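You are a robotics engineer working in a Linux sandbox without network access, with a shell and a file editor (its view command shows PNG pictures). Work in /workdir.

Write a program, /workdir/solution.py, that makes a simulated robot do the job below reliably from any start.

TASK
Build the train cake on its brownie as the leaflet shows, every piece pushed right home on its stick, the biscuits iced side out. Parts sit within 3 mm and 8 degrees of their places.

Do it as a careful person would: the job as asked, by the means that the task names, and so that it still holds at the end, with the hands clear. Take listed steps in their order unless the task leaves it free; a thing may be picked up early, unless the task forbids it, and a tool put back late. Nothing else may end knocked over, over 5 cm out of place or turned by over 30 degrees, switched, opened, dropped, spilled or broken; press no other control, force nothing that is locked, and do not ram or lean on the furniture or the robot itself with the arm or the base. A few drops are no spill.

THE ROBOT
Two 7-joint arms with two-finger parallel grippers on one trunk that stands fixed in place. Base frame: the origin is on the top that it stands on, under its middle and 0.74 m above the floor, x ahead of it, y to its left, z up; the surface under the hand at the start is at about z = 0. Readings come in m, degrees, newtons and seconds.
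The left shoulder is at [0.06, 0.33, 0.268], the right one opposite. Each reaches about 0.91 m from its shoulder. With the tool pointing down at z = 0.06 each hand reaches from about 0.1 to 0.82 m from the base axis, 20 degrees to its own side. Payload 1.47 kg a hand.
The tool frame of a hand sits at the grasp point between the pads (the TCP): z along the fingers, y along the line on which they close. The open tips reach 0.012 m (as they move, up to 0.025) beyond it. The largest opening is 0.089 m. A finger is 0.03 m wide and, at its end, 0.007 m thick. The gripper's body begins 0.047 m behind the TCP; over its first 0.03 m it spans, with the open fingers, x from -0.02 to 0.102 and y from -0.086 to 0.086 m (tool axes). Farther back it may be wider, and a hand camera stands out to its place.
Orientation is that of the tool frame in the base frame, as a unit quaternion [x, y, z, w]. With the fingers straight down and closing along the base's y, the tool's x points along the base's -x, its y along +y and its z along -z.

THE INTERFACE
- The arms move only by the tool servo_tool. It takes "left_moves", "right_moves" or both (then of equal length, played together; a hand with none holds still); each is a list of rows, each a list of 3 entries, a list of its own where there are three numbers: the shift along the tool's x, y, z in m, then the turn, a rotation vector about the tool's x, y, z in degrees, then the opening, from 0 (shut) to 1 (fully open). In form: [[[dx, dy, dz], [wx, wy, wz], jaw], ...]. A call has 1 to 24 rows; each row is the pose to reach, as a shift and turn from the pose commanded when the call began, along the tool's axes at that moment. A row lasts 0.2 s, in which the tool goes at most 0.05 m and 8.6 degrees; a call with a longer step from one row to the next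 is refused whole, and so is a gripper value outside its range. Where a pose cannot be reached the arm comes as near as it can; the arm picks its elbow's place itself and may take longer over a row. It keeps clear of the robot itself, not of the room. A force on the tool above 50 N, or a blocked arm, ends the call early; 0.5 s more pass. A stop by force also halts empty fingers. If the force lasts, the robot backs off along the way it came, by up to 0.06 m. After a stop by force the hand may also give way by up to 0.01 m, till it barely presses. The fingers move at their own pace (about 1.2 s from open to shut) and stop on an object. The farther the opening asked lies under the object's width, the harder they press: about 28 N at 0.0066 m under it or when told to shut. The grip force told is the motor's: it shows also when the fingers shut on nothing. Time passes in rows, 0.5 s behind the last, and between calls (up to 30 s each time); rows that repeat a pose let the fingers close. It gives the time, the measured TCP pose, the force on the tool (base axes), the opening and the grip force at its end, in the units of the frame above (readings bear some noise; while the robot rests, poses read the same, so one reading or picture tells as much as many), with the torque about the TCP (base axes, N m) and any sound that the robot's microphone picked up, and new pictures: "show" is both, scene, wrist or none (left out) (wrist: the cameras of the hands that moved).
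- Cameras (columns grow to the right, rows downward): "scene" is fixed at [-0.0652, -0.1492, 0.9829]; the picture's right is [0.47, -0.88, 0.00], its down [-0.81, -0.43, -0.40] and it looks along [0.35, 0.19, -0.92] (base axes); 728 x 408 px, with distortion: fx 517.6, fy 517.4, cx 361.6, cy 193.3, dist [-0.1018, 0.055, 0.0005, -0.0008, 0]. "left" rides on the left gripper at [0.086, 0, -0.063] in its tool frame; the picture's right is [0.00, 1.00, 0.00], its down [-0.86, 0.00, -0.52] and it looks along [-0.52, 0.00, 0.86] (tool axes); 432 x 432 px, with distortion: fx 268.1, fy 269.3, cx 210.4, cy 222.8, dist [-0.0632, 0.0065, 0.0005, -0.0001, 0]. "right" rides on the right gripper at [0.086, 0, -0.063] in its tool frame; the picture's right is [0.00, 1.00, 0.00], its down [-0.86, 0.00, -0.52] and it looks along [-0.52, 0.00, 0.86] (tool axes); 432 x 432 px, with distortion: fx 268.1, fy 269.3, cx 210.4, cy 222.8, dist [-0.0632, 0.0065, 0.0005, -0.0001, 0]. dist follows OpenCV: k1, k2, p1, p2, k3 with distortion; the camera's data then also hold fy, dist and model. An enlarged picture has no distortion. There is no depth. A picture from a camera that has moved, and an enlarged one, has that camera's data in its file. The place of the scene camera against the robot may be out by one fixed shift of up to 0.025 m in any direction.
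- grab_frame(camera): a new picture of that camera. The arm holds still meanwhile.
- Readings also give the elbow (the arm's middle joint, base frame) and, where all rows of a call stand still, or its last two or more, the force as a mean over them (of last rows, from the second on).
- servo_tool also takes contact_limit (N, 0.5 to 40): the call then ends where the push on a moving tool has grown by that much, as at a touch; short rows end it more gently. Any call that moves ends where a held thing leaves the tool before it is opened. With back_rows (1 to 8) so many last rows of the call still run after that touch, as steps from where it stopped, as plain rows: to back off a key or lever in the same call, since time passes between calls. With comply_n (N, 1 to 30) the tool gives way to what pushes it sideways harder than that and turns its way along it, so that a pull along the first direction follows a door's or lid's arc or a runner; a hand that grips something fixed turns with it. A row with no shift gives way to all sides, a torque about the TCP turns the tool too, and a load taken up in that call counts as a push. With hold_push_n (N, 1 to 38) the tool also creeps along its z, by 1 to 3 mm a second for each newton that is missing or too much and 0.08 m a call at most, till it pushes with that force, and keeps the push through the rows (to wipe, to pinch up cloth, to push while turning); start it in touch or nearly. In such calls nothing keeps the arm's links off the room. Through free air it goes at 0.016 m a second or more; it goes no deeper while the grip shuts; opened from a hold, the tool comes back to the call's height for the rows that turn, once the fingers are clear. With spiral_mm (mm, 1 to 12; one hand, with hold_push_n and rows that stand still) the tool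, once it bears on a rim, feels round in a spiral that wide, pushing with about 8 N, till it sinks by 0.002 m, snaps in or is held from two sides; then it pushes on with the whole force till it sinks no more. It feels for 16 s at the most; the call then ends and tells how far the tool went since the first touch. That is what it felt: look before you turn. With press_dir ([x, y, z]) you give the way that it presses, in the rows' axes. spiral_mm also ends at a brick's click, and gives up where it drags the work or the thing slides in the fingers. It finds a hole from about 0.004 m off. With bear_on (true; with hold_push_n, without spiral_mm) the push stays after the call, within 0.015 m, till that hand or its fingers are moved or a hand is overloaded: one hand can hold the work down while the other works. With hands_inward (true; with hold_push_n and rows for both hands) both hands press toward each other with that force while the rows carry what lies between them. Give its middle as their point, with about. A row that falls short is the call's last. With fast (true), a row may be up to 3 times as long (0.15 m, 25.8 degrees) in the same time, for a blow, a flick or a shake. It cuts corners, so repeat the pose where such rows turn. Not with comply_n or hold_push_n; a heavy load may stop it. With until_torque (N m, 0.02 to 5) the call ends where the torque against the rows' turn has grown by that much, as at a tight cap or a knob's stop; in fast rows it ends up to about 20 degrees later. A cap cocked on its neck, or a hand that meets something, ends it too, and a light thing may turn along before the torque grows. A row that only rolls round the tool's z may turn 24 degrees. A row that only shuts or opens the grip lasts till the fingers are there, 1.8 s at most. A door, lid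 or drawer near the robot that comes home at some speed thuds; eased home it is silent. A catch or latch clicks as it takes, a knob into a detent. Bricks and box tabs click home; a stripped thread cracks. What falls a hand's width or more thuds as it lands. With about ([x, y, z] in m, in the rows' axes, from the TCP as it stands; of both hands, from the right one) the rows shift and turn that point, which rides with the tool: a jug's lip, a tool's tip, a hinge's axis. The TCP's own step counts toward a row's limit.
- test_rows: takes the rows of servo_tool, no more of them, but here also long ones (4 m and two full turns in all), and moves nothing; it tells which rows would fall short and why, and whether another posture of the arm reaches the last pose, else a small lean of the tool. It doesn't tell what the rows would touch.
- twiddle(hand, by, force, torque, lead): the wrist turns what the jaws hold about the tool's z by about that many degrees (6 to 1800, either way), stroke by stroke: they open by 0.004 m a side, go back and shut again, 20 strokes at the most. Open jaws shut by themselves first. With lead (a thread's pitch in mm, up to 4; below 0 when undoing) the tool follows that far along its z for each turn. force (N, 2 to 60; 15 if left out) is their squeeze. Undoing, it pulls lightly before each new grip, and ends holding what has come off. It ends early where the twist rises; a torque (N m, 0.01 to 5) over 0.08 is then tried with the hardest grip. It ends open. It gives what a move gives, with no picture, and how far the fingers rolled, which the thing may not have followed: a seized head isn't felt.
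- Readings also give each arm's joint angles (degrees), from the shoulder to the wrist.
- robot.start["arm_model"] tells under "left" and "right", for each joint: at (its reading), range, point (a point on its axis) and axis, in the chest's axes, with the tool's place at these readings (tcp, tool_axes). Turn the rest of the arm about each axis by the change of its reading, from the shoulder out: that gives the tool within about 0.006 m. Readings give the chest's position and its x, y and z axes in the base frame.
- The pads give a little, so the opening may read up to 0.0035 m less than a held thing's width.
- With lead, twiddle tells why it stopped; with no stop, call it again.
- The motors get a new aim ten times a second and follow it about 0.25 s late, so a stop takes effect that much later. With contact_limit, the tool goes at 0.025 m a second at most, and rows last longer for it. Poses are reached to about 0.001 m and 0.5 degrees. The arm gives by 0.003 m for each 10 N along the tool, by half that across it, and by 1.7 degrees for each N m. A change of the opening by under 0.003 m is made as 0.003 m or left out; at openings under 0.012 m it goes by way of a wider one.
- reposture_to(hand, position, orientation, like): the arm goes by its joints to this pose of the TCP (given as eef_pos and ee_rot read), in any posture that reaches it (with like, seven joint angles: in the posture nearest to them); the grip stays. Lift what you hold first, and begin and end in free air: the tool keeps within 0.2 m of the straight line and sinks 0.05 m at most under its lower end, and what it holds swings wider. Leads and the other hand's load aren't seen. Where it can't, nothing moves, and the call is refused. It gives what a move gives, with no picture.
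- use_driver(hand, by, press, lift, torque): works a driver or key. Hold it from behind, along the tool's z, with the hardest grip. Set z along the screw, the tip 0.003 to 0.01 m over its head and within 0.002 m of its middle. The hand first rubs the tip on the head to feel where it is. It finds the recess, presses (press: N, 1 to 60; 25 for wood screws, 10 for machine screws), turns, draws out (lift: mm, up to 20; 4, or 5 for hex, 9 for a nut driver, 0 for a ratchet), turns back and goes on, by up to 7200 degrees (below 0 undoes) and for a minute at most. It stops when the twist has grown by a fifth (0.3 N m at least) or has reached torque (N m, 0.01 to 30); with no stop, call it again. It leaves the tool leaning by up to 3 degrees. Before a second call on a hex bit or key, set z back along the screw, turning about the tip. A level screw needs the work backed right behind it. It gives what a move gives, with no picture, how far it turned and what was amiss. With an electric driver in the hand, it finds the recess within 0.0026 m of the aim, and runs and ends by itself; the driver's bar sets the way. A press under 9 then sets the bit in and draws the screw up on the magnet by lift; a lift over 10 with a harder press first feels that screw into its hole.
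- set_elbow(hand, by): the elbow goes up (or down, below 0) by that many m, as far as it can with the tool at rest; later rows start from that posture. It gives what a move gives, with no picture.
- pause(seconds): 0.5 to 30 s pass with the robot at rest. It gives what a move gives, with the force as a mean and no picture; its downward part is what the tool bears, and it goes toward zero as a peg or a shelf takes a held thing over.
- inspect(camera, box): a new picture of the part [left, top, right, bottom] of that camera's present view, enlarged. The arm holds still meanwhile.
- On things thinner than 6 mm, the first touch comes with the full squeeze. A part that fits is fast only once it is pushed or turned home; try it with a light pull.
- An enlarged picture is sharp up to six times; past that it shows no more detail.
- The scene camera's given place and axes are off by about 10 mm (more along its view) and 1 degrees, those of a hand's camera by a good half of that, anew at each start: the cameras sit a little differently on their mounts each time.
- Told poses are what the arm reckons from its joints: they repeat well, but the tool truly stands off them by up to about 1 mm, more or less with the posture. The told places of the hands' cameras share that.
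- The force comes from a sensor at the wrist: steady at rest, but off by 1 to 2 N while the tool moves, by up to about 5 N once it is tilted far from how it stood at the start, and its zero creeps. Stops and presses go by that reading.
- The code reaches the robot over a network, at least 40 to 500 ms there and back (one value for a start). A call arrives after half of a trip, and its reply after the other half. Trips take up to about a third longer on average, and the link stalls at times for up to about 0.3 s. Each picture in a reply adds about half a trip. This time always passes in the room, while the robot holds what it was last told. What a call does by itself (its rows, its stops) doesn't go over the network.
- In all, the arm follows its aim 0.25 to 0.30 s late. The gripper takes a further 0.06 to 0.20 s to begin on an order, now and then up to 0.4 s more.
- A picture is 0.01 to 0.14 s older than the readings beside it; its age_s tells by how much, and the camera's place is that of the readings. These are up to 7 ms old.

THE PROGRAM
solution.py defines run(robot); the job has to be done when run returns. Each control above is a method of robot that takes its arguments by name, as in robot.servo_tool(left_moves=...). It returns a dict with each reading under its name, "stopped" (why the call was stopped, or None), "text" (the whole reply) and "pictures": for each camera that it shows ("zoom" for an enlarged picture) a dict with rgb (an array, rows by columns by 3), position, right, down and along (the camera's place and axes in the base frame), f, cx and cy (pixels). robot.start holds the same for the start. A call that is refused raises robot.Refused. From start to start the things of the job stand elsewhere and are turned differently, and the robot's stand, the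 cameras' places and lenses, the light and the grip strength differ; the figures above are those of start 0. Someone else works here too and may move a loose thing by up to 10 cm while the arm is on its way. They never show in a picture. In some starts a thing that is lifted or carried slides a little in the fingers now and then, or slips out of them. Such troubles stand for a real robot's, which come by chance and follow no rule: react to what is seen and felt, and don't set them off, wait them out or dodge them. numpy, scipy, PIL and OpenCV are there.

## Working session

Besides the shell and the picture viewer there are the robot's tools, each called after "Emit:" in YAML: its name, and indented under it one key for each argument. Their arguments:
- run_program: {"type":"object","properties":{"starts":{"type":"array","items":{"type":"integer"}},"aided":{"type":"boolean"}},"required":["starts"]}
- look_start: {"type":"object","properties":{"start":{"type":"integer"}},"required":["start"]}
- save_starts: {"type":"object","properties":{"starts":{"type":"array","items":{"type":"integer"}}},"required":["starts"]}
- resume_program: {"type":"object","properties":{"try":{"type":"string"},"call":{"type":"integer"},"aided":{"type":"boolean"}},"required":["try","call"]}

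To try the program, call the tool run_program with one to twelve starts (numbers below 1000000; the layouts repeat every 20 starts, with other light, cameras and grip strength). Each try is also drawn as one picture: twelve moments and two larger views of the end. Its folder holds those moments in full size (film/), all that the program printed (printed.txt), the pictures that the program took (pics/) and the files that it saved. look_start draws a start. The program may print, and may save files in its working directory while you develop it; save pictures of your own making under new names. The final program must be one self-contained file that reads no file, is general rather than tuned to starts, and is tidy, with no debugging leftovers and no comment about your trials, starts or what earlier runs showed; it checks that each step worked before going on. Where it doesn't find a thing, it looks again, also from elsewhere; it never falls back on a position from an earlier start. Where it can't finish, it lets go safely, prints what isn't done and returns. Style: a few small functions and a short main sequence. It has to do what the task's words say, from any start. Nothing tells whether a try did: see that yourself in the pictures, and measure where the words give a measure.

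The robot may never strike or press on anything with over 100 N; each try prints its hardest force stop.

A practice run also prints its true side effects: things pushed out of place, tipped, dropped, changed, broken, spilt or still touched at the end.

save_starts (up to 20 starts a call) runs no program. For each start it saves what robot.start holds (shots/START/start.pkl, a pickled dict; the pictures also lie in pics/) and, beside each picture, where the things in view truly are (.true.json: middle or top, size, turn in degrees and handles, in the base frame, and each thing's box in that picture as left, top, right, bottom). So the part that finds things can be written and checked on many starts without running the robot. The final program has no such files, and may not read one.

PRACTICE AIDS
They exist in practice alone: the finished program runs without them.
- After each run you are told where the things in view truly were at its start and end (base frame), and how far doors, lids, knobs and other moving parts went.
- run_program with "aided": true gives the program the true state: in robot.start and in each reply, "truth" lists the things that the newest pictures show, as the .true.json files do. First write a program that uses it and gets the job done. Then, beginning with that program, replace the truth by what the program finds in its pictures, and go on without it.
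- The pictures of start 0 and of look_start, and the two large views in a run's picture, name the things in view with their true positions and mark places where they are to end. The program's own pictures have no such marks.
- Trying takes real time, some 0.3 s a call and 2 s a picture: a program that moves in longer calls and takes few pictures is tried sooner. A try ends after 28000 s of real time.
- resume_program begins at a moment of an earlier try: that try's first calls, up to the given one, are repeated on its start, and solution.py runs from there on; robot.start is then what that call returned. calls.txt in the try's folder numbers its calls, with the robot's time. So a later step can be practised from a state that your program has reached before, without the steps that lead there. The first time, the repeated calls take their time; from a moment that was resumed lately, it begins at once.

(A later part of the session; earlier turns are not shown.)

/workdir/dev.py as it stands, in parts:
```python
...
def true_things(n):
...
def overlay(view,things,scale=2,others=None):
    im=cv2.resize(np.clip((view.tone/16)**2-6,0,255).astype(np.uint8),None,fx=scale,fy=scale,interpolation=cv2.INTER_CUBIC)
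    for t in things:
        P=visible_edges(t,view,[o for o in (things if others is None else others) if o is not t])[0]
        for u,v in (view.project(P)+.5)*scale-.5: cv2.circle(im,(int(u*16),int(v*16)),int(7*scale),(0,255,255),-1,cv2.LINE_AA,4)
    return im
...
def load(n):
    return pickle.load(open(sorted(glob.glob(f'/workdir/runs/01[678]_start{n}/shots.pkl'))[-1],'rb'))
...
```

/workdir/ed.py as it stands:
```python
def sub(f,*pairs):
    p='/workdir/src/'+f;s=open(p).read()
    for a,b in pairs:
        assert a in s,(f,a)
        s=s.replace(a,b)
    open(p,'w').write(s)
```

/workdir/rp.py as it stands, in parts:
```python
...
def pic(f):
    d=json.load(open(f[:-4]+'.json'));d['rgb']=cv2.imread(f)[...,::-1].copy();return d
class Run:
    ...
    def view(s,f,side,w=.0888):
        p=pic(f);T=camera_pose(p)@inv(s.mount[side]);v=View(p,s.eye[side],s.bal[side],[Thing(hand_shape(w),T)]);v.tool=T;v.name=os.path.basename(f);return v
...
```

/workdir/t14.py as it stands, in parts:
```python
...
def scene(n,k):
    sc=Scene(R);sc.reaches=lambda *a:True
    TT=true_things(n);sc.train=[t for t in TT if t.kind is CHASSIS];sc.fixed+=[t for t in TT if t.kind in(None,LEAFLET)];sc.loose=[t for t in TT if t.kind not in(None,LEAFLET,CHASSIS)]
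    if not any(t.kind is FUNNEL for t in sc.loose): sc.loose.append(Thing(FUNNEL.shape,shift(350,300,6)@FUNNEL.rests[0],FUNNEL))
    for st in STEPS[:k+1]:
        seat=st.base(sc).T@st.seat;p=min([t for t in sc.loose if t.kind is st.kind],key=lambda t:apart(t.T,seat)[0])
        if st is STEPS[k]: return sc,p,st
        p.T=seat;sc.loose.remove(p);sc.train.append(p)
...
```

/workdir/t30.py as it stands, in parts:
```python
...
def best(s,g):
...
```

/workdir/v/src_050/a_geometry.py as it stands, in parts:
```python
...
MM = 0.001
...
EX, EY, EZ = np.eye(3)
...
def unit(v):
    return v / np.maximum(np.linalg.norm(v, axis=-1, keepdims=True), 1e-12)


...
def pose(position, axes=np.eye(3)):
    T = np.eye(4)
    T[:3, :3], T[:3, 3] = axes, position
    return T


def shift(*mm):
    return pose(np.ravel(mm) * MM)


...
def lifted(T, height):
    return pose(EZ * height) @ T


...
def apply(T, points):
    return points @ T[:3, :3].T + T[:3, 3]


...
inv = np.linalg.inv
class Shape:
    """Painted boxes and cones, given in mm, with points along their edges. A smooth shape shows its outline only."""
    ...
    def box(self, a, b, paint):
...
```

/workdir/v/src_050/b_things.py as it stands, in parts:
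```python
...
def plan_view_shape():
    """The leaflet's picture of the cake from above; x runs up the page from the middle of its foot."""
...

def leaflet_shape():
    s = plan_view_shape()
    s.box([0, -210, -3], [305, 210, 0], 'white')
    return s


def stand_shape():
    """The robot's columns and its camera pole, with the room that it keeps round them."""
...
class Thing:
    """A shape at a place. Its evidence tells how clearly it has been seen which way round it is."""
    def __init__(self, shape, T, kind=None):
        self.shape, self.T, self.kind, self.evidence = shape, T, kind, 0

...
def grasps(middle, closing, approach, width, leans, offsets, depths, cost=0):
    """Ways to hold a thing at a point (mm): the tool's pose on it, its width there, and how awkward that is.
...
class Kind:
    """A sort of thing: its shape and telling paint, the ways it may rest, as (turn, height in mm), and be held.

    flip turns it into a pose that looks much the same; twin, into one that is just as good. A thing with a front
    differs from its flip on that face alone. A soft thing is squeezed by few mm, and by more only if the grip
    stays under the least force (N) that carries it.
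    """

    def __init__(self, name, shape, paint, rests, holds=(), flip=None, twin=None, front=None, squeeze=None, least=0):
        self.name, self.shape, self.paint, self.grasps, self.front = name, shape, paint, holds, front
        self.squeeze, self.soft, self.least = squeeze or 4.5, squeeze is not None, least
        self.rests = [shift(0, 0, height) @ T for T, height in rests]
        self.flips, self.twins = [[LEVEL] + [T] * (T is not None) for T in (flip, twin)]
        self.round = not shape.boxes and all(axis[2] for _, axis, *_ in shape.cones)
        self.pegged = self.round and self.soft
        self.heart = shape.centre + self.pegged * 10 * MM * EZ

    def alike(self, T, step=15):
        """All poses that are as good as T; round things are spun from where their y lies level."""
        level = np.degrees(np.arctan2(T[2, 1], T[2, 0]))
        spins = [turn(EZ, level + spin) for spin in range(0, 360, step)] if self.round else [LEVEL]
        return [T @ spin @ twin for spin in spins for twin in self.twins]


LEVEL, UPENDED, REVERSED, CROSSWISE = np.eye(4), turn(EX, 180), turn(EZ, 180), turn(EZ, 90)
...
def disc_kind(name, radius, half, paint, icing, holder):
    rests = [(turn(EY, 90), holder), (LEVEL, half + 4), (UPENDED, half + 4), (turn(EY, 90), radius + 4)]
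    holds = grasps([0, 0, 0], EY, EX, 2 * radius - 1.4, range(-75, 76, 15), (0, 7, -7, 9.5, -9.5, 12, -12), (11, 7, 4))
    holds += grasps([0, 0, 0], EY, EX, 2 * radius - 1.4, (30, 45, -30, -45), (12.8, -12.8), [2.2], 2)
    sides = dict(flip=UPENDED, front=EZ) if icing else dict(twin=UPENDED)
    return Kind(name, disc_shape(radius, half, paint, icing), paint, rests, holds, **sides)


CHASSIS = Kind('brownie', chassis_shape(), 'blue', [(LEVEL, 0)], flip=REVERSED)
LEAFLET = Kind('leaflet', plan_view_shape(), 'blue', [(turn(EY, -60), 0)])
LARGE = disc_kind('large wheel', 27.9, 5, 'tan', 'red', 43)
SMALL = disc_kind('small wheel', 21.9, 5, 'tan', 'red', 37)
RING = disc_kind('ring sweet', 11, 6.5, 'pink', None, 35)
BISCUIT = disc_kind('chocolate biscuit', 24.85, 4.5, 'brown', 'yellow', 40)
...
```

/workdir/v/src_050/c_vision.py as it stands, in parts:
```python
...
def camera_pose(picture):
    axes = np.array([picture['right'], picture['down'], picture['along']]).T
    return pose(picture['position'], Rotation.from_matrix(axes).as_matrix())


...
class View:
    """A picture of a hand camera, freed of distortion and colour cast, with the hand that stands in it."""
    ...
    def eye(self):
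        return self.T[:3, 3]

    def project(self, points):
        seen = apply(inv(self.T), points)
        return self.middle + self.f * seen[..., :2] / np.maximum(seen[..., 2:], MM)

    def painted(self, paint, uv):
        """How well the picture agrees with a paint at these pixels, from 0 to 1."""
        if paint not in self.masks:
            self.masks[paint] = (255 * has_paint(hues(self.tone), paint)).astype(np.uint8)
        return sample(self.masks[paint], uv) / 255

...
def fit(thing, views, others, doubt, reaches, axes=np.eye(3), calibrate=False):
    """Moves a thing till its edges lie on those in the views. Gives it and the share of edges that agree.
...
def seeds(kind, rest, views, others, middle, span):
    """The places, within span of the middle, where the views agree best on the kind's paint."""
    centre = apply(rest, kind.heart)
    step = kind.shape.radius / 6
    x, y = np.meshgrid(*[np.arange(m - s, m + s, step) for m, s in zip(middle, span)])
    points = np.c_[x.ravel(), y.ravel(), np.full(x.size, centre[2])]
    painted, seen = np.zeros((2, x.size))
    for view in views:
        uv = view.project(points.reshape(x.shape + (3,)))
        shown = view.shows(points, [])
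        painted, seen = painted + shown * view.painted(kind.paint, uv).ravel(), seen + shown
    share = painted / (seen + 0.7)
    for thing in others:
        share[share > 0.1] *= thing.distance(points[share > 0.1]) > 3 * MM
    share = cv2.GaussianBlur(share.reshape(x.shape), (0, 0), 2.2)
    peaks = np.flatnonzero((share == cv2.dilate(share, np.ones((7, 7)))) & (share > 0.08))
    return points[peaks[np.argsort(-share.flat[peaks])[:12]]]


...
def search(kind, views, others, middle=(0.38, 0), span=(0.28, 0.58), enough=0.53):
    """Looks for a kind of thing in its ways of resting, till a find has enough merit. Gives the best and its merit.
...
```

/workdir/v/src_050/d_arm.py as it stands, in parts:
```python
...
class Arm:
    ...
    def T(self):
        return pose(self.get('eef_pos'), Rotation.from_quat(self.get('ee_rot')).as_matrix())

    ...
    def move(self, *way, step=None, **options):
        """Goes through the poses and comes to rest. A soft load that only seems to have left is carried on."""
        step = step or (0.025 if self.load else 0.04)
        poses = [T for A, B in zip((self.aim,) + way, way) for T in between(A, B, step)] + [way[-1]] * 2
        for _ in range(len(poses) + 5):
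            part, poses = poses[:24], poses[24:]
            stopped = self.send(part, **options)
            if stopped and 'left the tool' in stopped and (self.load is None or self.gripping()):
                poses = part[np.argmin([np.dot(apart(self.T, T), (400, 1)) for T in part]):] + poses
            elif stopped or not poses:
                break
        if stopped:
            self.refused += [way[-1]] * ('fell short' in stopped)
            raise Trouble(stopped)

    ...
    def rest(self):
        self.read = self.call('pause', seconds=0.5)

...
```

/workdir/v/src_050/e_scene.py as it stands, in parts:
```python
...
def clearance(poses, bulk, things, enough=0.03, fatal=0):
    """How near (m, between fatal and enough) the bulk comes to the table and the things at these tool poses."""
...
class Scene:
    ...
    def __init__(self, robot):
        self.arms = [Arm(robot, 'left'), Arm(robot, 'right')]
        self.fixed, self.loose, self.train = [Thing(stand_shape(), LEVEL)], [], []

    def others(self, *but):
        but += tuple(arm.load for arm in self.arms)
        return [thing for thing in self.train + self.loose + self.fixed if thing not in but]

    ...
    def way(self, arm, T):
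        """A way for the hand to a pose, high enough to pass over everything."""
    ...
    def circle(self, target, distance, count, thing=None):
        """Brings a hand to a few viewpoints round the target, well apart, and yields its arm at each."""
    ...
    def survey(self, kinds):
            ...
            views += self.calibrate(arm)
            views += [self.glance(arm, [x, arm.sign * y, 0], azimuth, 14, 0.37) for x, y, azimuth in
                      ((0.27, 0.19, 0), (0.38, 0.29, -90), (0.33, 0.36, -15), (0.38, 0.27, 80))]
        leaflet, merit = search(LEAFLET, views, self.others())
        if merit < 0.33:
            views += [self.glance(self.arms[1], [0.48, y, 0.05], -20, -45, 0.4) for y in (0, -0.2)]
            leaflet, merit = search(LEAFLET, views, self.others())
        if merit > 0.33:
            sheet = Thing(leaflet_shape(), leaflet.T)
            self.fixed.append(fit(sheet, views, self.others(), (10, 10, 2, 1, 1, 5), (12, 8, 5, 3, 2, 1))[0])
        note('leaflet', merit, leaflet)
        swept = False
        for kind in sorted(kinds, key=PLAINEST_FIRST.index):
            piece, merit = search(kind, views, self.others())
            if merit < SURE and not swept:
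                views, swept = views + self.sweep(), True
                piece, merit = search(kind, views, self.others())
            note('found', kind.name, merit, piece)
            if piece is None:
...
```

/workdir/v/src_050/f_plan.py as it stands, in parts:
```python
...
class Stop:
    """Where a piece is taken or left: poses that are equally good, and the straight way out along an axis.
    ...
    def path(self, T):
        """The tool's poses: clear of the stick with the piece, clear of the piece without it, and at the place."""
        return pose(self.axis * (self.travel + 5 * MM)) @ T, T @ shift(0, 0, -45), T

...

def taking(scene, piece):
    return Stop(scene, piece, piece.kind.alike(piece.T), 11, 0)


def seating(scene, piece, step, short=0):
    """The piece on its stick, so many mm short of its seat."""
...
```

```bash
cd /workdir && for s in 20 23 25 27; do echo "--- $s"; grep -v "(d[0-9]*)\|flips\|evidence" runs/051_start$s/log.txt | grep -m2 -B4 -A1 "TROUBLE.*force" | cut -c1-200; done; grep -h TROUBLE runs/051*/log.txt | cut -c6- | sed 's/[0-9.]\+/N/g' | sort | uniq -c | sort -rn | cut -c1-170 | head -30
```

```text
--- 20
9060   recheck gumdrop 0.21 @[348.3 -306.3 26.8] d<[-20.5 3.2 11.7] [-8.3 -93.0 -7.4]>
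9078   search gumdrop 0.21 @[193.7 -215.1 43.0]
9090   recheck gumdrop 0.03 @[361.1 -309.8 15.4] d<[-7.8 -0.3 0.4] [-0.0 -0.2 -4.0]>
9172   search gumdrop 0.69 @[658.5 -285.8 11.0]
9176 TROUBLE stopped in row 14 (right hand): the force on the tool passed its limit at 50 N (the readings are from after the stop); the commanded pose is now the measured one
9180 TROUBLE stopped in row 7 (right hand): the force on the tool passed its limit at 59 N (the readings are from after the stop); the commanded pose is now the measured one
9184 TROUBLE stopped in row 7 (right hand): the force on the tool passed its limit at 59 N (the readings are from after the stop); the commanded pose is now the measured one
--- 23
3553   recheck small wheel 0.20 @[237.3 158.0 40.1] d<[-7.0 -22.3 3.0] [0.5 -3.4 18.4]>
3579   search small wheel 0.20 @[294.8 293.5 38.4]
3593   recheck small wheel 0.24 @[255.0 192.7 31.8] d<[11.4 12.5 -5.3] [-18.0 -0.8 -176.4]>
3682   search small wheel 0.56 @[651.7 521.1 5.9]
3702 TROUBLE stopped in row 11 (left hand): the force on the tool passed its limit at 64 N (the readings are from after the stop); the commanded pose is now the measured one
3720 TROUBLE stopped in row 11 (left hand): the force on the tool passed its limit at 68 N (the readings are from after the stop); the commanded pose is now the measured one
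3738 TROUBLE stopped in row 11 (left hand): the force on the tool passed its limit at 68 N (the readings are from after the stop); the commanded pose is now the measured one
--- 25
14032   recheck gumdrop 0.00 @[506.8 -357.4 15.0] d<[0.0 0.0 0.0] [-0.0 0.0 0.0]>
14063   search gumdrop 0.25 @[640.6 -346.4 13.2]
14084   recheck gumdrop 0.00 @[506.8 -357.4 15.0] d<[0.0 -0.0 0.0] [-0.0 -0.0 -0.0]>
14191   search gumdrop 0.38 @[690.6 -349.9 3.2]
14200 TROUBLE stopped in row 15 (right hand): the force on the tool passed its limit at 60 N (the readings are from after the stop); the commanded pose is now the measured one
14206 TROUBLE stopped in row 10 (right hand): the force on the tool passed its limit at 81 N (the readings are from after the stop); the commanded pose is now the measured one
14213 TROUBLE stopped in row 10 (right hand): the force on the tool passed its limit at 59 N (the readings are from after the stop); the commanded pose is now the measured one
--- 27
4385   confirm gumdrop 0.00 @[629.5 -440.2 6.7] d<[0.0 0.0 0.0] [-0.0 0.0 -0.0]>
4385 TROUBLE the gumdrop has been moved
4405   recheck gumdrop 0.00 @[629.5 -440.2 6.7] d<[0.0 0.0 0.0] [-0.0 0.0 -0.0]>
4416   search gumdrop 0.54 @[686.3 -546.9 14.4]
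4422 TROUBLE stopped in row 10 (right hand): the force on the tool passed its limit at 59 N (the readings are from after the stop); the commanded pose is now the measured one
4427 TROUBLE stopped in row 10 (right hand): the force on the tool passed its limit at 61 N (the readings are from after the stop); the commanded pose is now the measured one
4431 TROUBLE stopped in row 10 (right hand): the force on the tool passed its limit at 58 N (the readings are from after the stop); the commanded pose is now the measured one
     66 TROUBLE the large wheel is not to be seen
     65 TROUBLE the held thing left the tool
     43 TROUBLE the small wheel is out of reach
     42  TROUBLE the ring sweet is not to be seen
     23 TROUBLE the chocolate biscuit is out of reach
     22 TROUBLE stopped in row N (left hand): the force on the tool passed its limit at N N (the readings are from after the stop); the commanded pose is now the measured
     21 TROUBLE stopped in row N (right hand): the force on the tool passed its limit at N N (the readings are from after the stop); the commanded pose is now the measure
     20 TROUBLE the ring sweet is not to be seen
     14  TROUBLE the large wheel is not to be seen
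     13  TROUBLE the held thing left the tool
     12 TROUBLE the arm fell short
     12  TROUBLE the funnel is not to be seen
     11  TROUBLE stopped in row N (right hand): the force on the tool passed its limit at N N (the readings are from after the stop); the commanded pose is now the measur
     10  TROUBLE the ring sweet has been moved
      9 TROUBLE the small wheel is not to be seen
      9 TROUBLE stopped in row N (left hand): the force on the tool changed by as much as was asked; the commanded pose now lies on the row's line, as far along as the to
      7 TROUBLE the ring sweet is out of reach
      7  TROUBLE the boiler cannot be lined up
      7  TROUBLE the arm fell short
      6  TROUBLE the chocolate biscuit is out of reach
      4 TROUBLE the chocolate biscuit is not to be seen
      3  TROUBLE the chocolate biscuit is not to be seen
      1 TROUBLE the small wheel has been moved
      1 TROUBLE the left buffer cannot be lined up
      1 TROUBLE the large wheel has been moved
      1 TROUBLE the gumdrop has been moved
      1 TROUBLE stopped in row N (right hand): the arm was blocked; the commanded pose is now the measured one
      1 TROUBLE stopped in row N (right hand): the arm was blocked (arm near the robot's body); the commanded pose is now the measured one
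      1  TROUBLE the small wheel is not to be seen
      1  TROUBLE the roof has been moved
```

```bash
cd /workdir; for s in 20 23 25 27; do echo "--- $s"; grep -n "limit" runs/051_start$s/calls.txt | grep -v contact_limit | head -2 | cut -c1-400; done; sed -n 100,102p runs/051_start20/calls.txt | cut -c1-300; ls runs/051_start20 | head -20; ls runs/051_start20/pics | wc -l
```

```text
--- 20
--- 23
--- 25
--- 27
100 236.0 s servo_tool
101 236.2 s grab_frame
102 236.7 s test_rows
calls.txt
d001.jpg
d002.jpg
d003.jpg
d004.jpg
d005.jpg
d006.jpg
d007.jpg
d008.jpg
d009.jpg
d010.jpg
d011.jpg
d012.jpg
d013.jpg
d014.jpg
d015.jpg
d016.jpg
d017.jpg
d018.jpg
d019.jpg
1744
```

View /workdir/runs/051_start27/film.png

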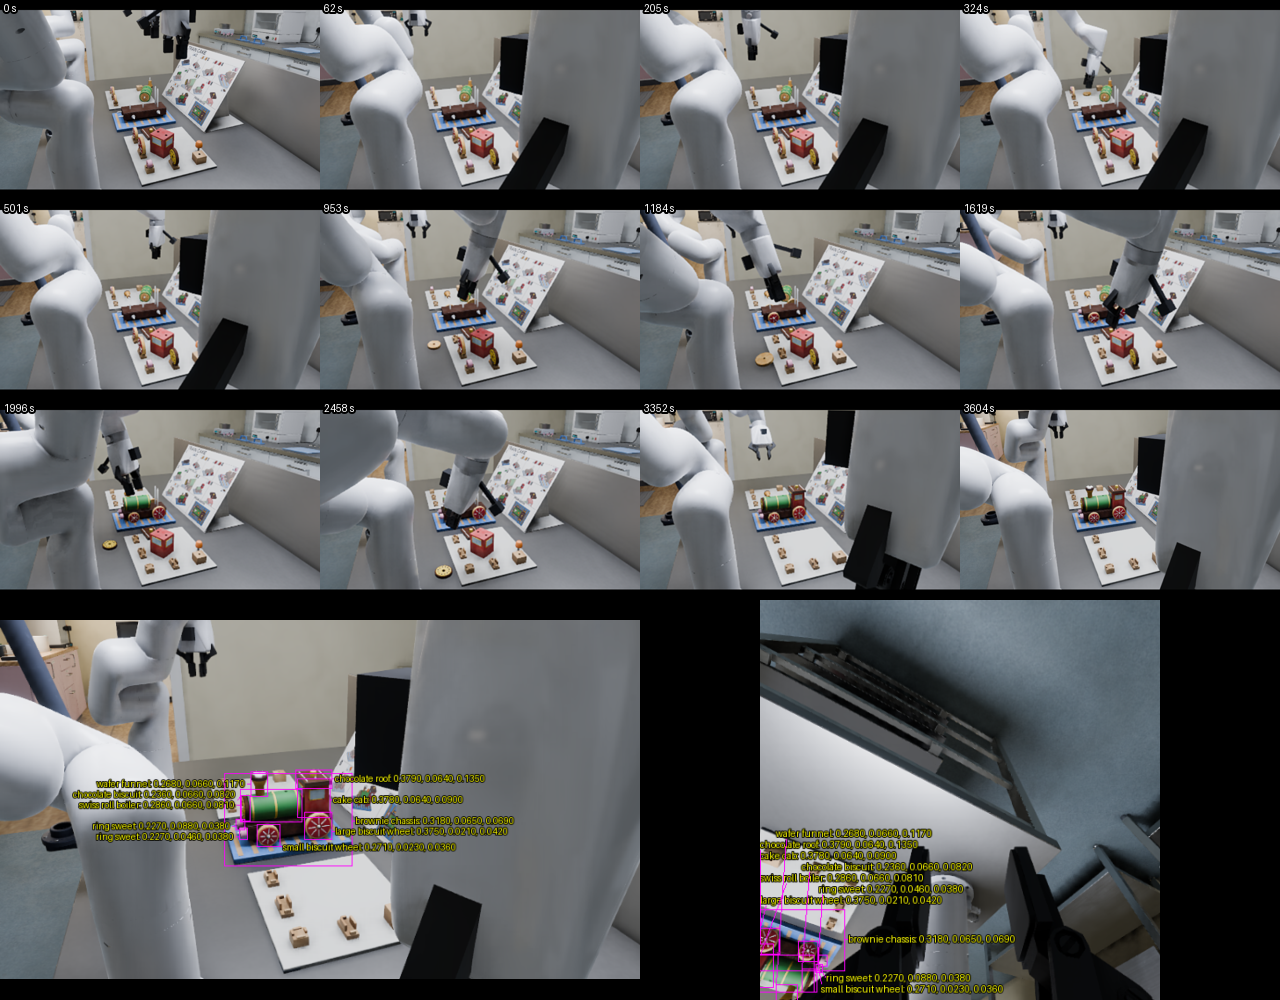

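```bash
cd /workdir && export OMP_NUM_THREADS=1 OPENBLAS_NUM_THREADS=1 && cat > t45.py <<'E'
from rp import *
ims=[]
for run in ('051_start20','051_start23','051_start25','051_start27','050_start83','050_start71'):
    fs=sorted(glob.glob(f'runs/{run}/pics/*.png'),key=lambda f:int(os.path.basename(f).split('_')[0]));best=[]
    for f in fs:
        if 'zoom' in f or 'scene' in f: continue
        q=json.load(open(f[:-4]+'.json'));T=camera_pose(q)
        P=np.array([[.70,y,.05] for y in (-.35,.4)]);x=apply(inv(T),P)
        best.append((min(np.hypot(x[:,0],x[:,1])/np.maximum(x[:,2],1e-3)),f))
    f=min(best)[1];q=json.load(open(f[:-4]+'.json'));im=cv2.imread(f);T=camera_pose(q)
    v=View(pic(f),np.eye(4),np.ones(3),[]);im=np.clip((v.tone/16)**2-6,0,255).astype(np.uint8)[...,::-1].copy()
    for X,Z,c in((.65,0,(0,255,0)),(.70,0,(0,0,255)),(.75,0,(255,0,0)),(.70,.1,(0,255,255)),(.70,.2,(255,0,255))):
        P=np.array([[X,y,Z] for y in np.arange(-.7,.7,.02)]);P=P[apply(inv(T),P)[:,2]>.05]
        for u,w in v.project(P): cv2.circle(im,(int(u),int(w)),1,c,-1)
    print(run,os.path.basename(f),np.round(T[:3,3],2));ims.append(im)
cv2.imwrite('v/a.jpg',np.vstack([np.hstack(ims[:3]),np.hstack(ims[3:])]))
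E
python t45.py; awk '/===== boiler door/,/===== cab/' runs/051_start27/log.txt | grep "evidence\|seated\|(d" | tail -12
```

```text
051_start20 1198_left.png [0.31 0.04 0.32]
051_start23 610_left.png [0.58 0.65 0.21]
051_start25 2601_left.png [0.45 0.   0.35]
051_start27 1796_right.png [ 0.52 -0.63  0.31]
050_start83 000_right.png [ 0.26 -0.19  0.42]
050_start71 490_right.png [0.16 0.02 0.24]
3671     evidence 1.21 1.00 1.21
3742     evidence 1.21 1.00 1.21
     (d085)
     (d086)
3777     evidence 1.21 1.00 1.20
     (d087)
     (d088)
     (d089)
     (d090)
     (d091)
3849   seated boiler door 0.87 1 <[0.6 -0.3 -1.3] [-0.5 0.3 -0.0]>
     (d092)
```

View /workdir/v/a.jpg

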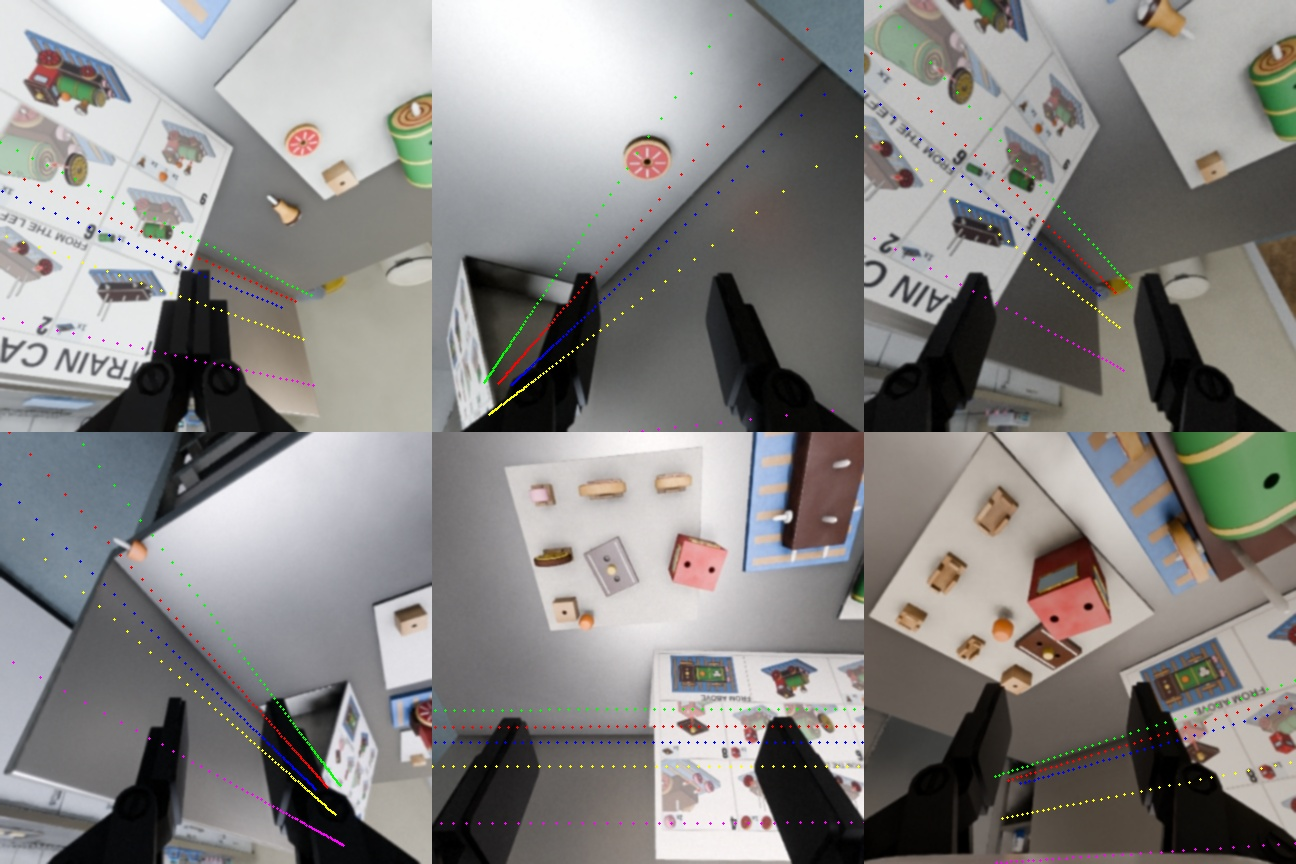

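```bash
cd /workdir && export OMP_NUM_THREADS=1 OPENBLAS_NUM_THREADS=1 && cat > t46.py <<'E'
from rp import *
cases=[('20',[.374,.26,.013]),('20',[.282,-.221,.013]),('21',[.295,.037,.011]),('21',[.276,.375,.011]),('21',[.318,-.163,.025]),('22',[.268,-.295,.024]),('22',[.444,-.439,.007]),
('23',[.279,.317,.013]),('25',[.342,.061,.017]),('25',[.248,-.058,.033]),('25',[.284,-.349,.023]),('25',[.289,-.21,.015]),('25',[.339,-.285,.013]),('29',[.273,.14,.013]),('29',[.126,.363,.007]),('29',[.17,.01,.019]),('27',[.236,.066,.082])]
ims=[]
for s,p in cases:
    best=[];p=np.array(p)
    fs=sorted(glob.glob(f'runs/051_start{s}/pics/*.png'),key=lambda f:int(os.path.basename(f).split('_')[0]))
    for f in fs[len(fs)*2//3:]:
        if 'scene' in f: continue
        q=json.load(open(f[:-4]+'.json'));x=apply(inv(camera_pose(q)),p)
        if x[2]<.12: continue
        u,v=q['cx']+q['f']*x[0]/x[2],q['cy']+q['f']*x[1]/x[2];r=q['f']*.065/x[2]
        if r<u<432-r and r<v<(432 if 'zoom' in f else 300)-r: best.append((r,f,u,v))
    if not best: ims.append(np.zeros((220,220,3),np.uint8));continue
    r,f,u,v=max(best);im=cv2.resize(cv2.imread(f)[int(v-r):int(v+r),int(u-r):int(u+r)],(220,220),interpolation=cv2.INTER_CUBIC)
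    cv2.putText(im,s+' %d,%d,%d'%tuple(p*1e3),(3,14),0,.5,(255,0,0),2);ims.append(im)
ims.append(cv2.resize(cv2.imread('runs/051_start27/d092.jpg'),(220,220)))
cv2.imwrite('v/a.jpg',np.vstack([np.hstack(ims[i:i+6]) for i in (0,6,12)]))
E
python t46.py
```

```text
(no output)
```

View /workdir/v/a.jpg

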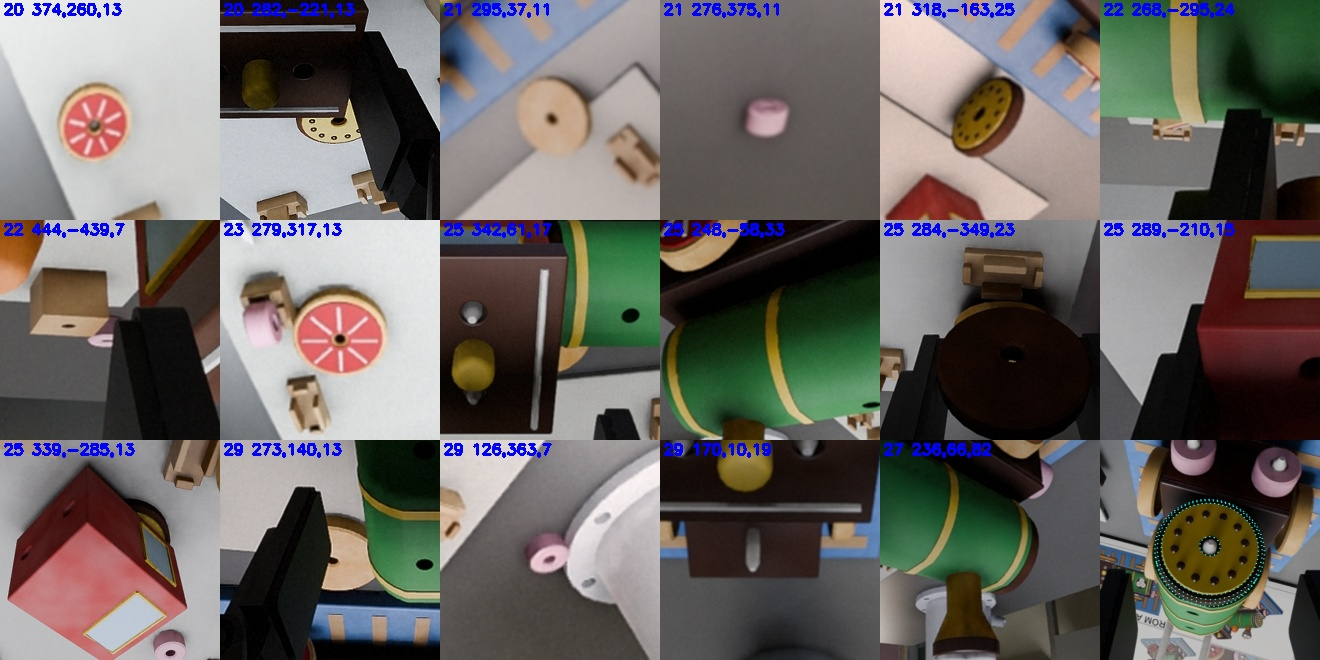

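```bash
cd /workdir && show(){ echo "--- $1 $2"; awk "/===== $2/,/RESULT/" runs/051_start$1/log.txt | awk '/DROP/,0' | grep "DROP\|recheck\|search\|TROUBLE\|plan \|nudge\|felt\|touched" | grep -v "no plan" | sed 's/ d<.*//; s/strain.*checks [0-9]*//' | head -$3 | cut -c1-150; }; show 20 "front left" 22; show 20 "boiler door" 16; show 23 "rear left" 10; show 21 "right buffer" 10; show 22 "left buffer" 14; show 29 "rear right" 10
```

```text
--- 20 front left
1201 DROP front left wheel 1 @[194.9 -133.3 207.9]
1204 TROUBLE the held thing left the tool
1228   recheck small wheel 0.20 @[196.7 -135.6 31.3]
1270   search small wheel 0.63 @[242.3 -76.1 14.2]
1283   recheck small wheel 0.84 @[241.9 -76.3 15.0]
1293 plan right 1.37 grasp 0.81  <[206.8 -34.7 47.8] az 91 lean 0 to -89>
1307 plan left 3.22 grasp 1.64  <[242.3 -80.0 34.7] az -76 lean 10 to 113> <[355.0 168.2 39.4] az -90 lean 15 to 90>
1336 plan left 0.81 grasp 0  <[355.0 169.2 40.1] az -91 lean 17 to 94>
1355   felt to 1.50
1369   recheck small wheel 0.81 @[356.0 170.5 12.5]
1378 plan right 1.37 grasp 0.81  <[206.8 -34.7 47.8] az 91 lean 0 to -89>
1399   recheck funnel 0.83 @[260.6 227.8 17.4]
1401 plan left 2.28 grasp 0.06  <[264.2 206.1 37.7] az 99 lean 3 to -81> <[470.0 357.1 37.1] az -90 lean 3 to 90>
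1428 plan left 0.46 grasp 0  <[469.9 356.6 37.8] az -91 lean 3 to 85>
1455   felt to -4.50
1470   recheck small wheel 0.81 @[356.2 170.6 12.1]
1484 plan right 1.37 grasp 0.81  <[206.8 -34.7 47.8] az 91 lean 0 to -89>
1491   nudge left <[385.9 141.0 35.2] az -45 lean 0 to 45> [-31.8 31.8 0.0]
1527   recheck small wheel 0.00 @[324.4 202.4 12.1]
1583   search small wheel 0.33 @[363.3 329.2 37.8]
1609   recheck small wheel 0.40 @[375.1 261.5 22.6]
1783   search small wheel 0.38 @[464.5 340.2 21.7]
--- 20 boiler door
5798 DROP boiler door 3 @[233.3 -192.0 209.1]
5800 TROUBLE the held thing left the tool
5832   recheck chocolate biscuit 0.37 @[279.8 -218.2 22.4]
5860   search chocolate biscuit 0.24 @[348.8 -214.9 40.3]
5875   recheck chocolate biscuit 0.35 @[279.5 -218.5 22.3]
6037   search chocolate biscuit 0.44 @[464.6 -0.4 28.9]
6066   recheck chocolate biscuit 0.49 @[463.8 2.5 26.0]
6191 plan left 4.66 grasp 2.07  <[159.3 17.3 93.0] az 1 lean 0 to -179>
6216 TROUBLE the chocolate biscuit is out of reach
6243   recheck chocolate biscuit 0.59 @[465.8 4.1 25.0]
6372 plan left 4.66 grasp 2.07  <[159.3 17.3 93.0] az 1 lean 0 to -179>
6446 TROUBLE the chocolate biscuit is out of reach
6478   recheck chocolate biscuit 0.55 @[463.9 3.2 26.2]
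6779 plan left 4.66 grasp 2.07  <[159.3 17.3 93.0] az 1 lean 0 to -179>
6834 TROUBLE the chocolate biscuit is out of reach
6866   recheck chocolate biscuit 0.57 @[465.6 4.5 24.1]
--- 23 rear left
3925 DROP rear left wheel 1 @[244.4 265.1 207.2]
3929 TROUBLE the held thing left the tool
3956   recheck large wheel 0.32 @[251.2 280.7 31.2]
3982   search large wheel 0.27 @[388.3 341.8 36.3]
4000   recheck large wheel 0.32 @[251.2 280.6 31.2]
4140   search large wheel 0.24 @[418.2 -296.5 36.1]
4186   recheck large wheel 0.25 @[256.6 291.0 41.2]
4213   search large wheel 0.27 @[385.6 341.6 38.7]
4236   recheck large wheel 0.25 @[252.9 285.2 38.5]
4264   search large wheel 0.27 @[385.9 341.5 39.0]
--- 21 right buffer
5503 DROP right buffer 1 @[248.2 245.9 200.3]
5505 TROUBLE the held thing left the tool
5536   recheck ring sweet 0.67 @[245.0 221.9 14.4]
5621 plan right 2.96 grasp 2.07  <[209.2 -44.3 51.9] az -0 lean 0 to 180>
5649 TROUBLE the ring sweet is out of reach
5667   recheck ring sweet 0.63 @[244.5 221.5 14.3]
5734 plan left 8.09 grasp 3.47  <[242.4 217.6 37.9] az 62 lean 19 to 62> <[208.6 -38.2 60.5] az -4 lean 21 to 44>
5761 plan left 1.02 grasp 0  <[207.3 -44.6 61.0] az -0 lean 6 to 180>
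5812   felt to 1.50
5858   recheck ring sweet 0.74 @[219.0 -43.9 35.1]
--- 22 left buffer
5494 DROP left buffer 4 @[229.4 -196.5 196.6]
5497 TROUBLE the held thing left the tool
5518   recheck ring sweet 0.00 @[226.7 -196.9 36.4]
5549   search ring sweet 0 None
5561   recheck ring sweet 0.00 @[227.0 -196.9 36.5]
5670   search ring sweet 0.41 @[192.7 -438.1 15.6]
5688   recheck ring sweet 0.78 @[193.1 -438.7 6.0]
5695 plan right 15.54 grasp 4.68  <[181.4 -445.1 28.4] az 29 lean 60 to -151> <[193.2 -56.6 50.7] az 173 lean 33 to -154>
5716 TROUBLE the left buffer cannot be lined up
5719 plan right 6.67 grasp 0  <[375.1 -456.1 37.0] az 90 lean 54 to -90>
5737   felt to 0.00
5753   recheck ring sweet 0.74 @[375.0 -446.3 6.1]
5771 plan right 2.95 grasp 2.07  <[203.5 -52.8 51.7] az 2 lean 0 to 2>
5773 plan right 15.77 grasp 4.68  <[363.4 -452.9 28.5] az 29 lean 60 to -151> <[325.0 -467.4 30.3] az -90 lean 30 to -90>
--- 29 rear right
1189 DROP rear right wheel 4 @[254.9 165.9 208.3]
1191 TROUBLE the held thing left the tool
1217   recheck large wheel 0.25 @[197.0 181.5 31.6]
1274   search large wheel 0.35 @[281.5 140.9 25.5]
1298   recheck large wheel 0.38 @[276.3 141.8 16.8]
1487   search large wheel 0.18 @[116.1 583.2 48.2]
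1534   recheck large wheel 0.32 @[276.7 142.0 17.5]
1584   search large wheel 0.33 @[289.9 138.0 34.9]
1610   recheck large wheel 0.34 @[288.5 136.5 33.1]
1645   search large wheel 0.26 @[307.4 337.6 40.9]
```

```bash
cd /workdir && export OMP_NUM_THREADS=1 OPENBLAS_NUM_THREADS=1 && cat > /tmp/e2.py <<'E'
from ed import sub
sub('b_things.py',
('''def leaflet_shape():
    s = plan_view_shape()
    s.box([0, -210, -3], [305, 210, 0], 'white')
    return s
''','''def leaflet_shape(thickness):
    s = plan_view_shape()
    s.box([0, -210, -thickness], [305, 210, 0], 'white')
    return s


def wall_shape():
    """The raised edge of the table behind the leaflet."""
    s = Shape(200)
    s.box([0, -700, 0], [100, 700, 270], 'dark')
    return s
'''),
('''    differs from its flip on that face alone. A soft thing''','''    differs from its flip on that face alone, which may bear icing. A soft thing'''),
('''    def __init__(self, name, shape, paint, rests, holds=(), flip=None, twin=None, front=None, squeeze=None, least=0):
        self.name, self.shape, self.paint, self.grasps, self.front = name, shape, paint, holds, front
''','''    def __init__(self, name, shape, paint, rests, holds=(), flip=None, twin=None, front=None, icing=None, squeeze=None, least=0):
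        self.name, self.shape, self.paint, self.grasps, self.front, self.icing = name, shape, paint, holds, front, icing
'''),
('''(12.8, -12.8), [2.2], 2)
    sides = dict(flip=UPENDED, front=EZ) if icing''','''(12.8, -12.8), [2.2], 2)
    holds += grasps([0, 0, 0], EY, EX, 2 * radius - 1.4, (90, -90), [0], [2.5], 2)
    sides = dict(flip=UPENDED, front=EZ, icing=icing) if icing'''))
sub('c_vision.py',
('''    """The places, within span of the middle, where the views agree best on the kind's paint."""
    centre = apply(rest, kind.heart)
''','''    """The places, within span of the middle, where the views agree best on the paint that the kind shows from above."""
    centre, paint = apply(rest, kind.heart), kind.icing if kind.icing and rest[2, 2] > 0.99 else kind.paint
'''),
("shown * view.painted(kind.paint, uv).ravel()","shown * view.painted(paint, uv).ravel()"))
sub('d_arm.py',
("self.refused += [way[-1]] * ('fell short' in stopped)","self.refused += [way[-1]] * any(word in stopped for word in ('fell short', 'passed its limit', 'blocked'))"))
sub('e_scene.py',
("        self.fixed, self.loose, self.train = [Thing(stand_shape(), LEVEL)], [], []\n",
 "        self.wall = Thing(wall_shape(), shift(645, 0, 0))\n        self.fixed, self.loose, self.train = [Thing(stand_shape(), LEVEL), self.wall], [], []\n"),
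('''            sheet = Thing(leaflet_shape(), leaflet.T)
            self.fixed.append(fit(sheet, views, self.others(), (10, 10, 2, 1, 1, 5), (12, 8, 5, 3, 2, 1))[0])
''','''            sheet, _ = fit(Thing(leaflet_shape(3), leaflet.T), views, self.train, (10, 10, 2, 1, 1, 5), (12, 8, 5, 3, 2, 1))
            self.fixed.append(Thing(leaflet_shape(40), sheet.T))
            self.wall.T = pose([sheet.T[0, 3] + 0.21, 0, 0])
'''))
sub('f_plan.py',
('''def taking(scene, piece):
    return Stop(scene, piece, piece.kind.alike(piece.T), 11, 0)
''','''def taking(scene, piece):
    """The piece where it lies. If it seems to be sunk a little into the ground, it is set on top."""
    sunk = -clearance([LEVEL], (piece.points, np.zeros(len(piece.points))), scene.others(piece), 0, -3 * MM)
    return Stop(scene, piece, piece.kind.alike(lifted(piece.T, sunk * (sunk < 3 * MM))), 11, 0)
'''))
E
PYTHONPATH=. python /tmp/e2.py; sed -i 's/leaflet_shape()/leaflet_shape(40)/' dev.py; cat > t47.py <<'E'
from rp import *
cases=[('20',SMALL,[.374,.26,.013]),('20',BISCUIT,[.282,-.221,.013]),('21',SMALL,[.295,.037,.011]),('21',RING,[.276,.375,.011]),('21',BISCUIT,[.318,-.163,.025]),('22',LARGE,[.268,-.295,.024]),('22',RING,[.444,-.439,.007]),
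('23',LARGE,[.279,.317,.013]),('25',LARGE,[.342,.061,.017]),('25',SMALL,[.248,-.058,.033]),('25',LARGE,[.284,-.349,.023]),('25',RING,[.289,-.21,.015]),('25',BISCUIT,[.339,-.285,.013]),('29',LARGE,[.273,.14,.013]),('29',RING,[.126,.363,.007]),('29',RING,[.17,.01,.019])]
def views_of(r,p,zoom,n,frac=.5):
    out=[];last=None
    for f in r.files[int(len(r.files)*frac):]:
        if 'scene' in f: continue
        if 'zoom' not in f: last='left' if 'left' in f else 'right'
        if ('zoom' in f)!=zoom or last is None: continue
        q=json.load(open(f[:-4]+'.json'));T=camera_pose(q);x=apply(inv(T),p)
        if not .18<x[2]<.42: continue
        u,v=q['cx']+q['f']*x[0]/x[2],q['cy']+q['f']*x[1]/x[2]
        if abs(u-216)<110 and abs(v-(216 if zoom else 160))<(110 if zoom else 80): out.append((np.hypot(u-216,v-190),f,last,unit(T[:3,3]-p)))
    sel=[]
    for _,f,side,d in sorted(out,key=lambda o:o[0]):
        if all(d@e<.85 for *_,e in sel) and len(sel)<n: sel.append((f,side,d))
    return [r.view(f,side,.0) for f,side,_ in sel]
if __name__=='__main__':
  ims=[]
  for i in map(int,sys.argv[1:]):
    s,kind,p=cases[i];p=np.array(p);r=Run('051_start'+s);TT=true_things(r.n)
    O=[t for t in TT if t.kind in (CHASSIS,LEAFLET,None)]+[Thing(stand_shape(),LEVEL)]
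    V=views_of(r,p,False,3,.15);t0=time.time()
    th,m=search(kind,V,O,p[:2],(.1,.1))
    print(i,s,kind.name,len(V),'%.2f'%m,th and np.round((th.centre-p)*1e3),th and np.round(th.T[:3,2],2),'%.0fs'%(time.time()-t0),flush=True)
    for v in V[:2]:
        u,w=v.project(p).astype(int)*3;im=np.pad(overlay(v,[th] if th else [],3),((120,120),(120,120),(0,0)));ims.append(im[w:w+240,u:u+240,::-1])
    ims+=[np.zeros((240,240,3),np.uint8)]*(2-len(V[:2]))
  ims+=[ims[0]*0]*(-len(ims)%6)
  cv2.imwrite('v/a%s.jpg'%sys.argv[1],np.vstack([np.hstack(ims[i:i+6]) for i in range(0,len(ims),6)]))
E
(timeout 500 python t47.py 0 1 2 3 4 5 6 7 > /tmp/a.txt 2>&1 & timeout 500 python t47.py 8 9 10 11 12 13 14 15 > /tmp/b.txt 2>&1; wait); grep -v "^left\|^right" /tmp/a.txt /tmp/b.txt -h
```

```text
0 20 small wheel 3 0.31 [96. 87.  1.] [ 0.1   0.01 -1.  ] 6s
1 20 chocolate biscuit 3 0.25 [18. 79. 27.] [0.52 0.85 0.  ] 4s
2 21 small wheel 3 0.57 [ 0.  1. -0.] [-0.07  0.18 -0.98] 2s
3 21 ring sweet 2 0.60 [0. 1. 2.] [ 0.04 -0.12  0.99] 1s
4 21 chocolate biscuit 3 0.63 [ 0.  0. -1.] [-1.   -0.07  0.02] 5s
5 22 large wheel 3 0.26 [-13.   7.  15.] [ 0.71 -0.67  0.2 ] 5s
6 22 ring sweet 3 0.24 [1. 1. 2.] [0.01 0.05 1.  ] 1s
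7 23 large wheel 3 0.25 [-56. 105.  -3.] [ 0.19  0.07 -0.98] 5s
8 25 large wheel 3 0.31 [-4. -2.  8.] [-0.93 -0.37  0.08] 7s
9 25 small wheel 3 0.46 [-1. -0.  0.] [-1.    0.07  0.01] 6s
10 25 large wheel 3 0.27 [-17. -24.  23.] [ 0.37  0.92 -0.14] 4s
11 25 ring sweet 3 0.39 [-1. -1. -1.] [ 0.62 -0.78  0.04] 2s
12 25 chocolate biscuit 3 0.24 [-20. -61.  26.] [-1.   -0.06  0.01] 4s
13 29 large wheel 3 0.35 [-43. -82.  15.] [-0.15  0.99 -0.05] 8s
14 29 ring sweet 3 0.63 [1. 0. 1.] [-0.   -0.02  1.  ] 1s
15 29 ring sweet 3 0.00 None None 0s
```

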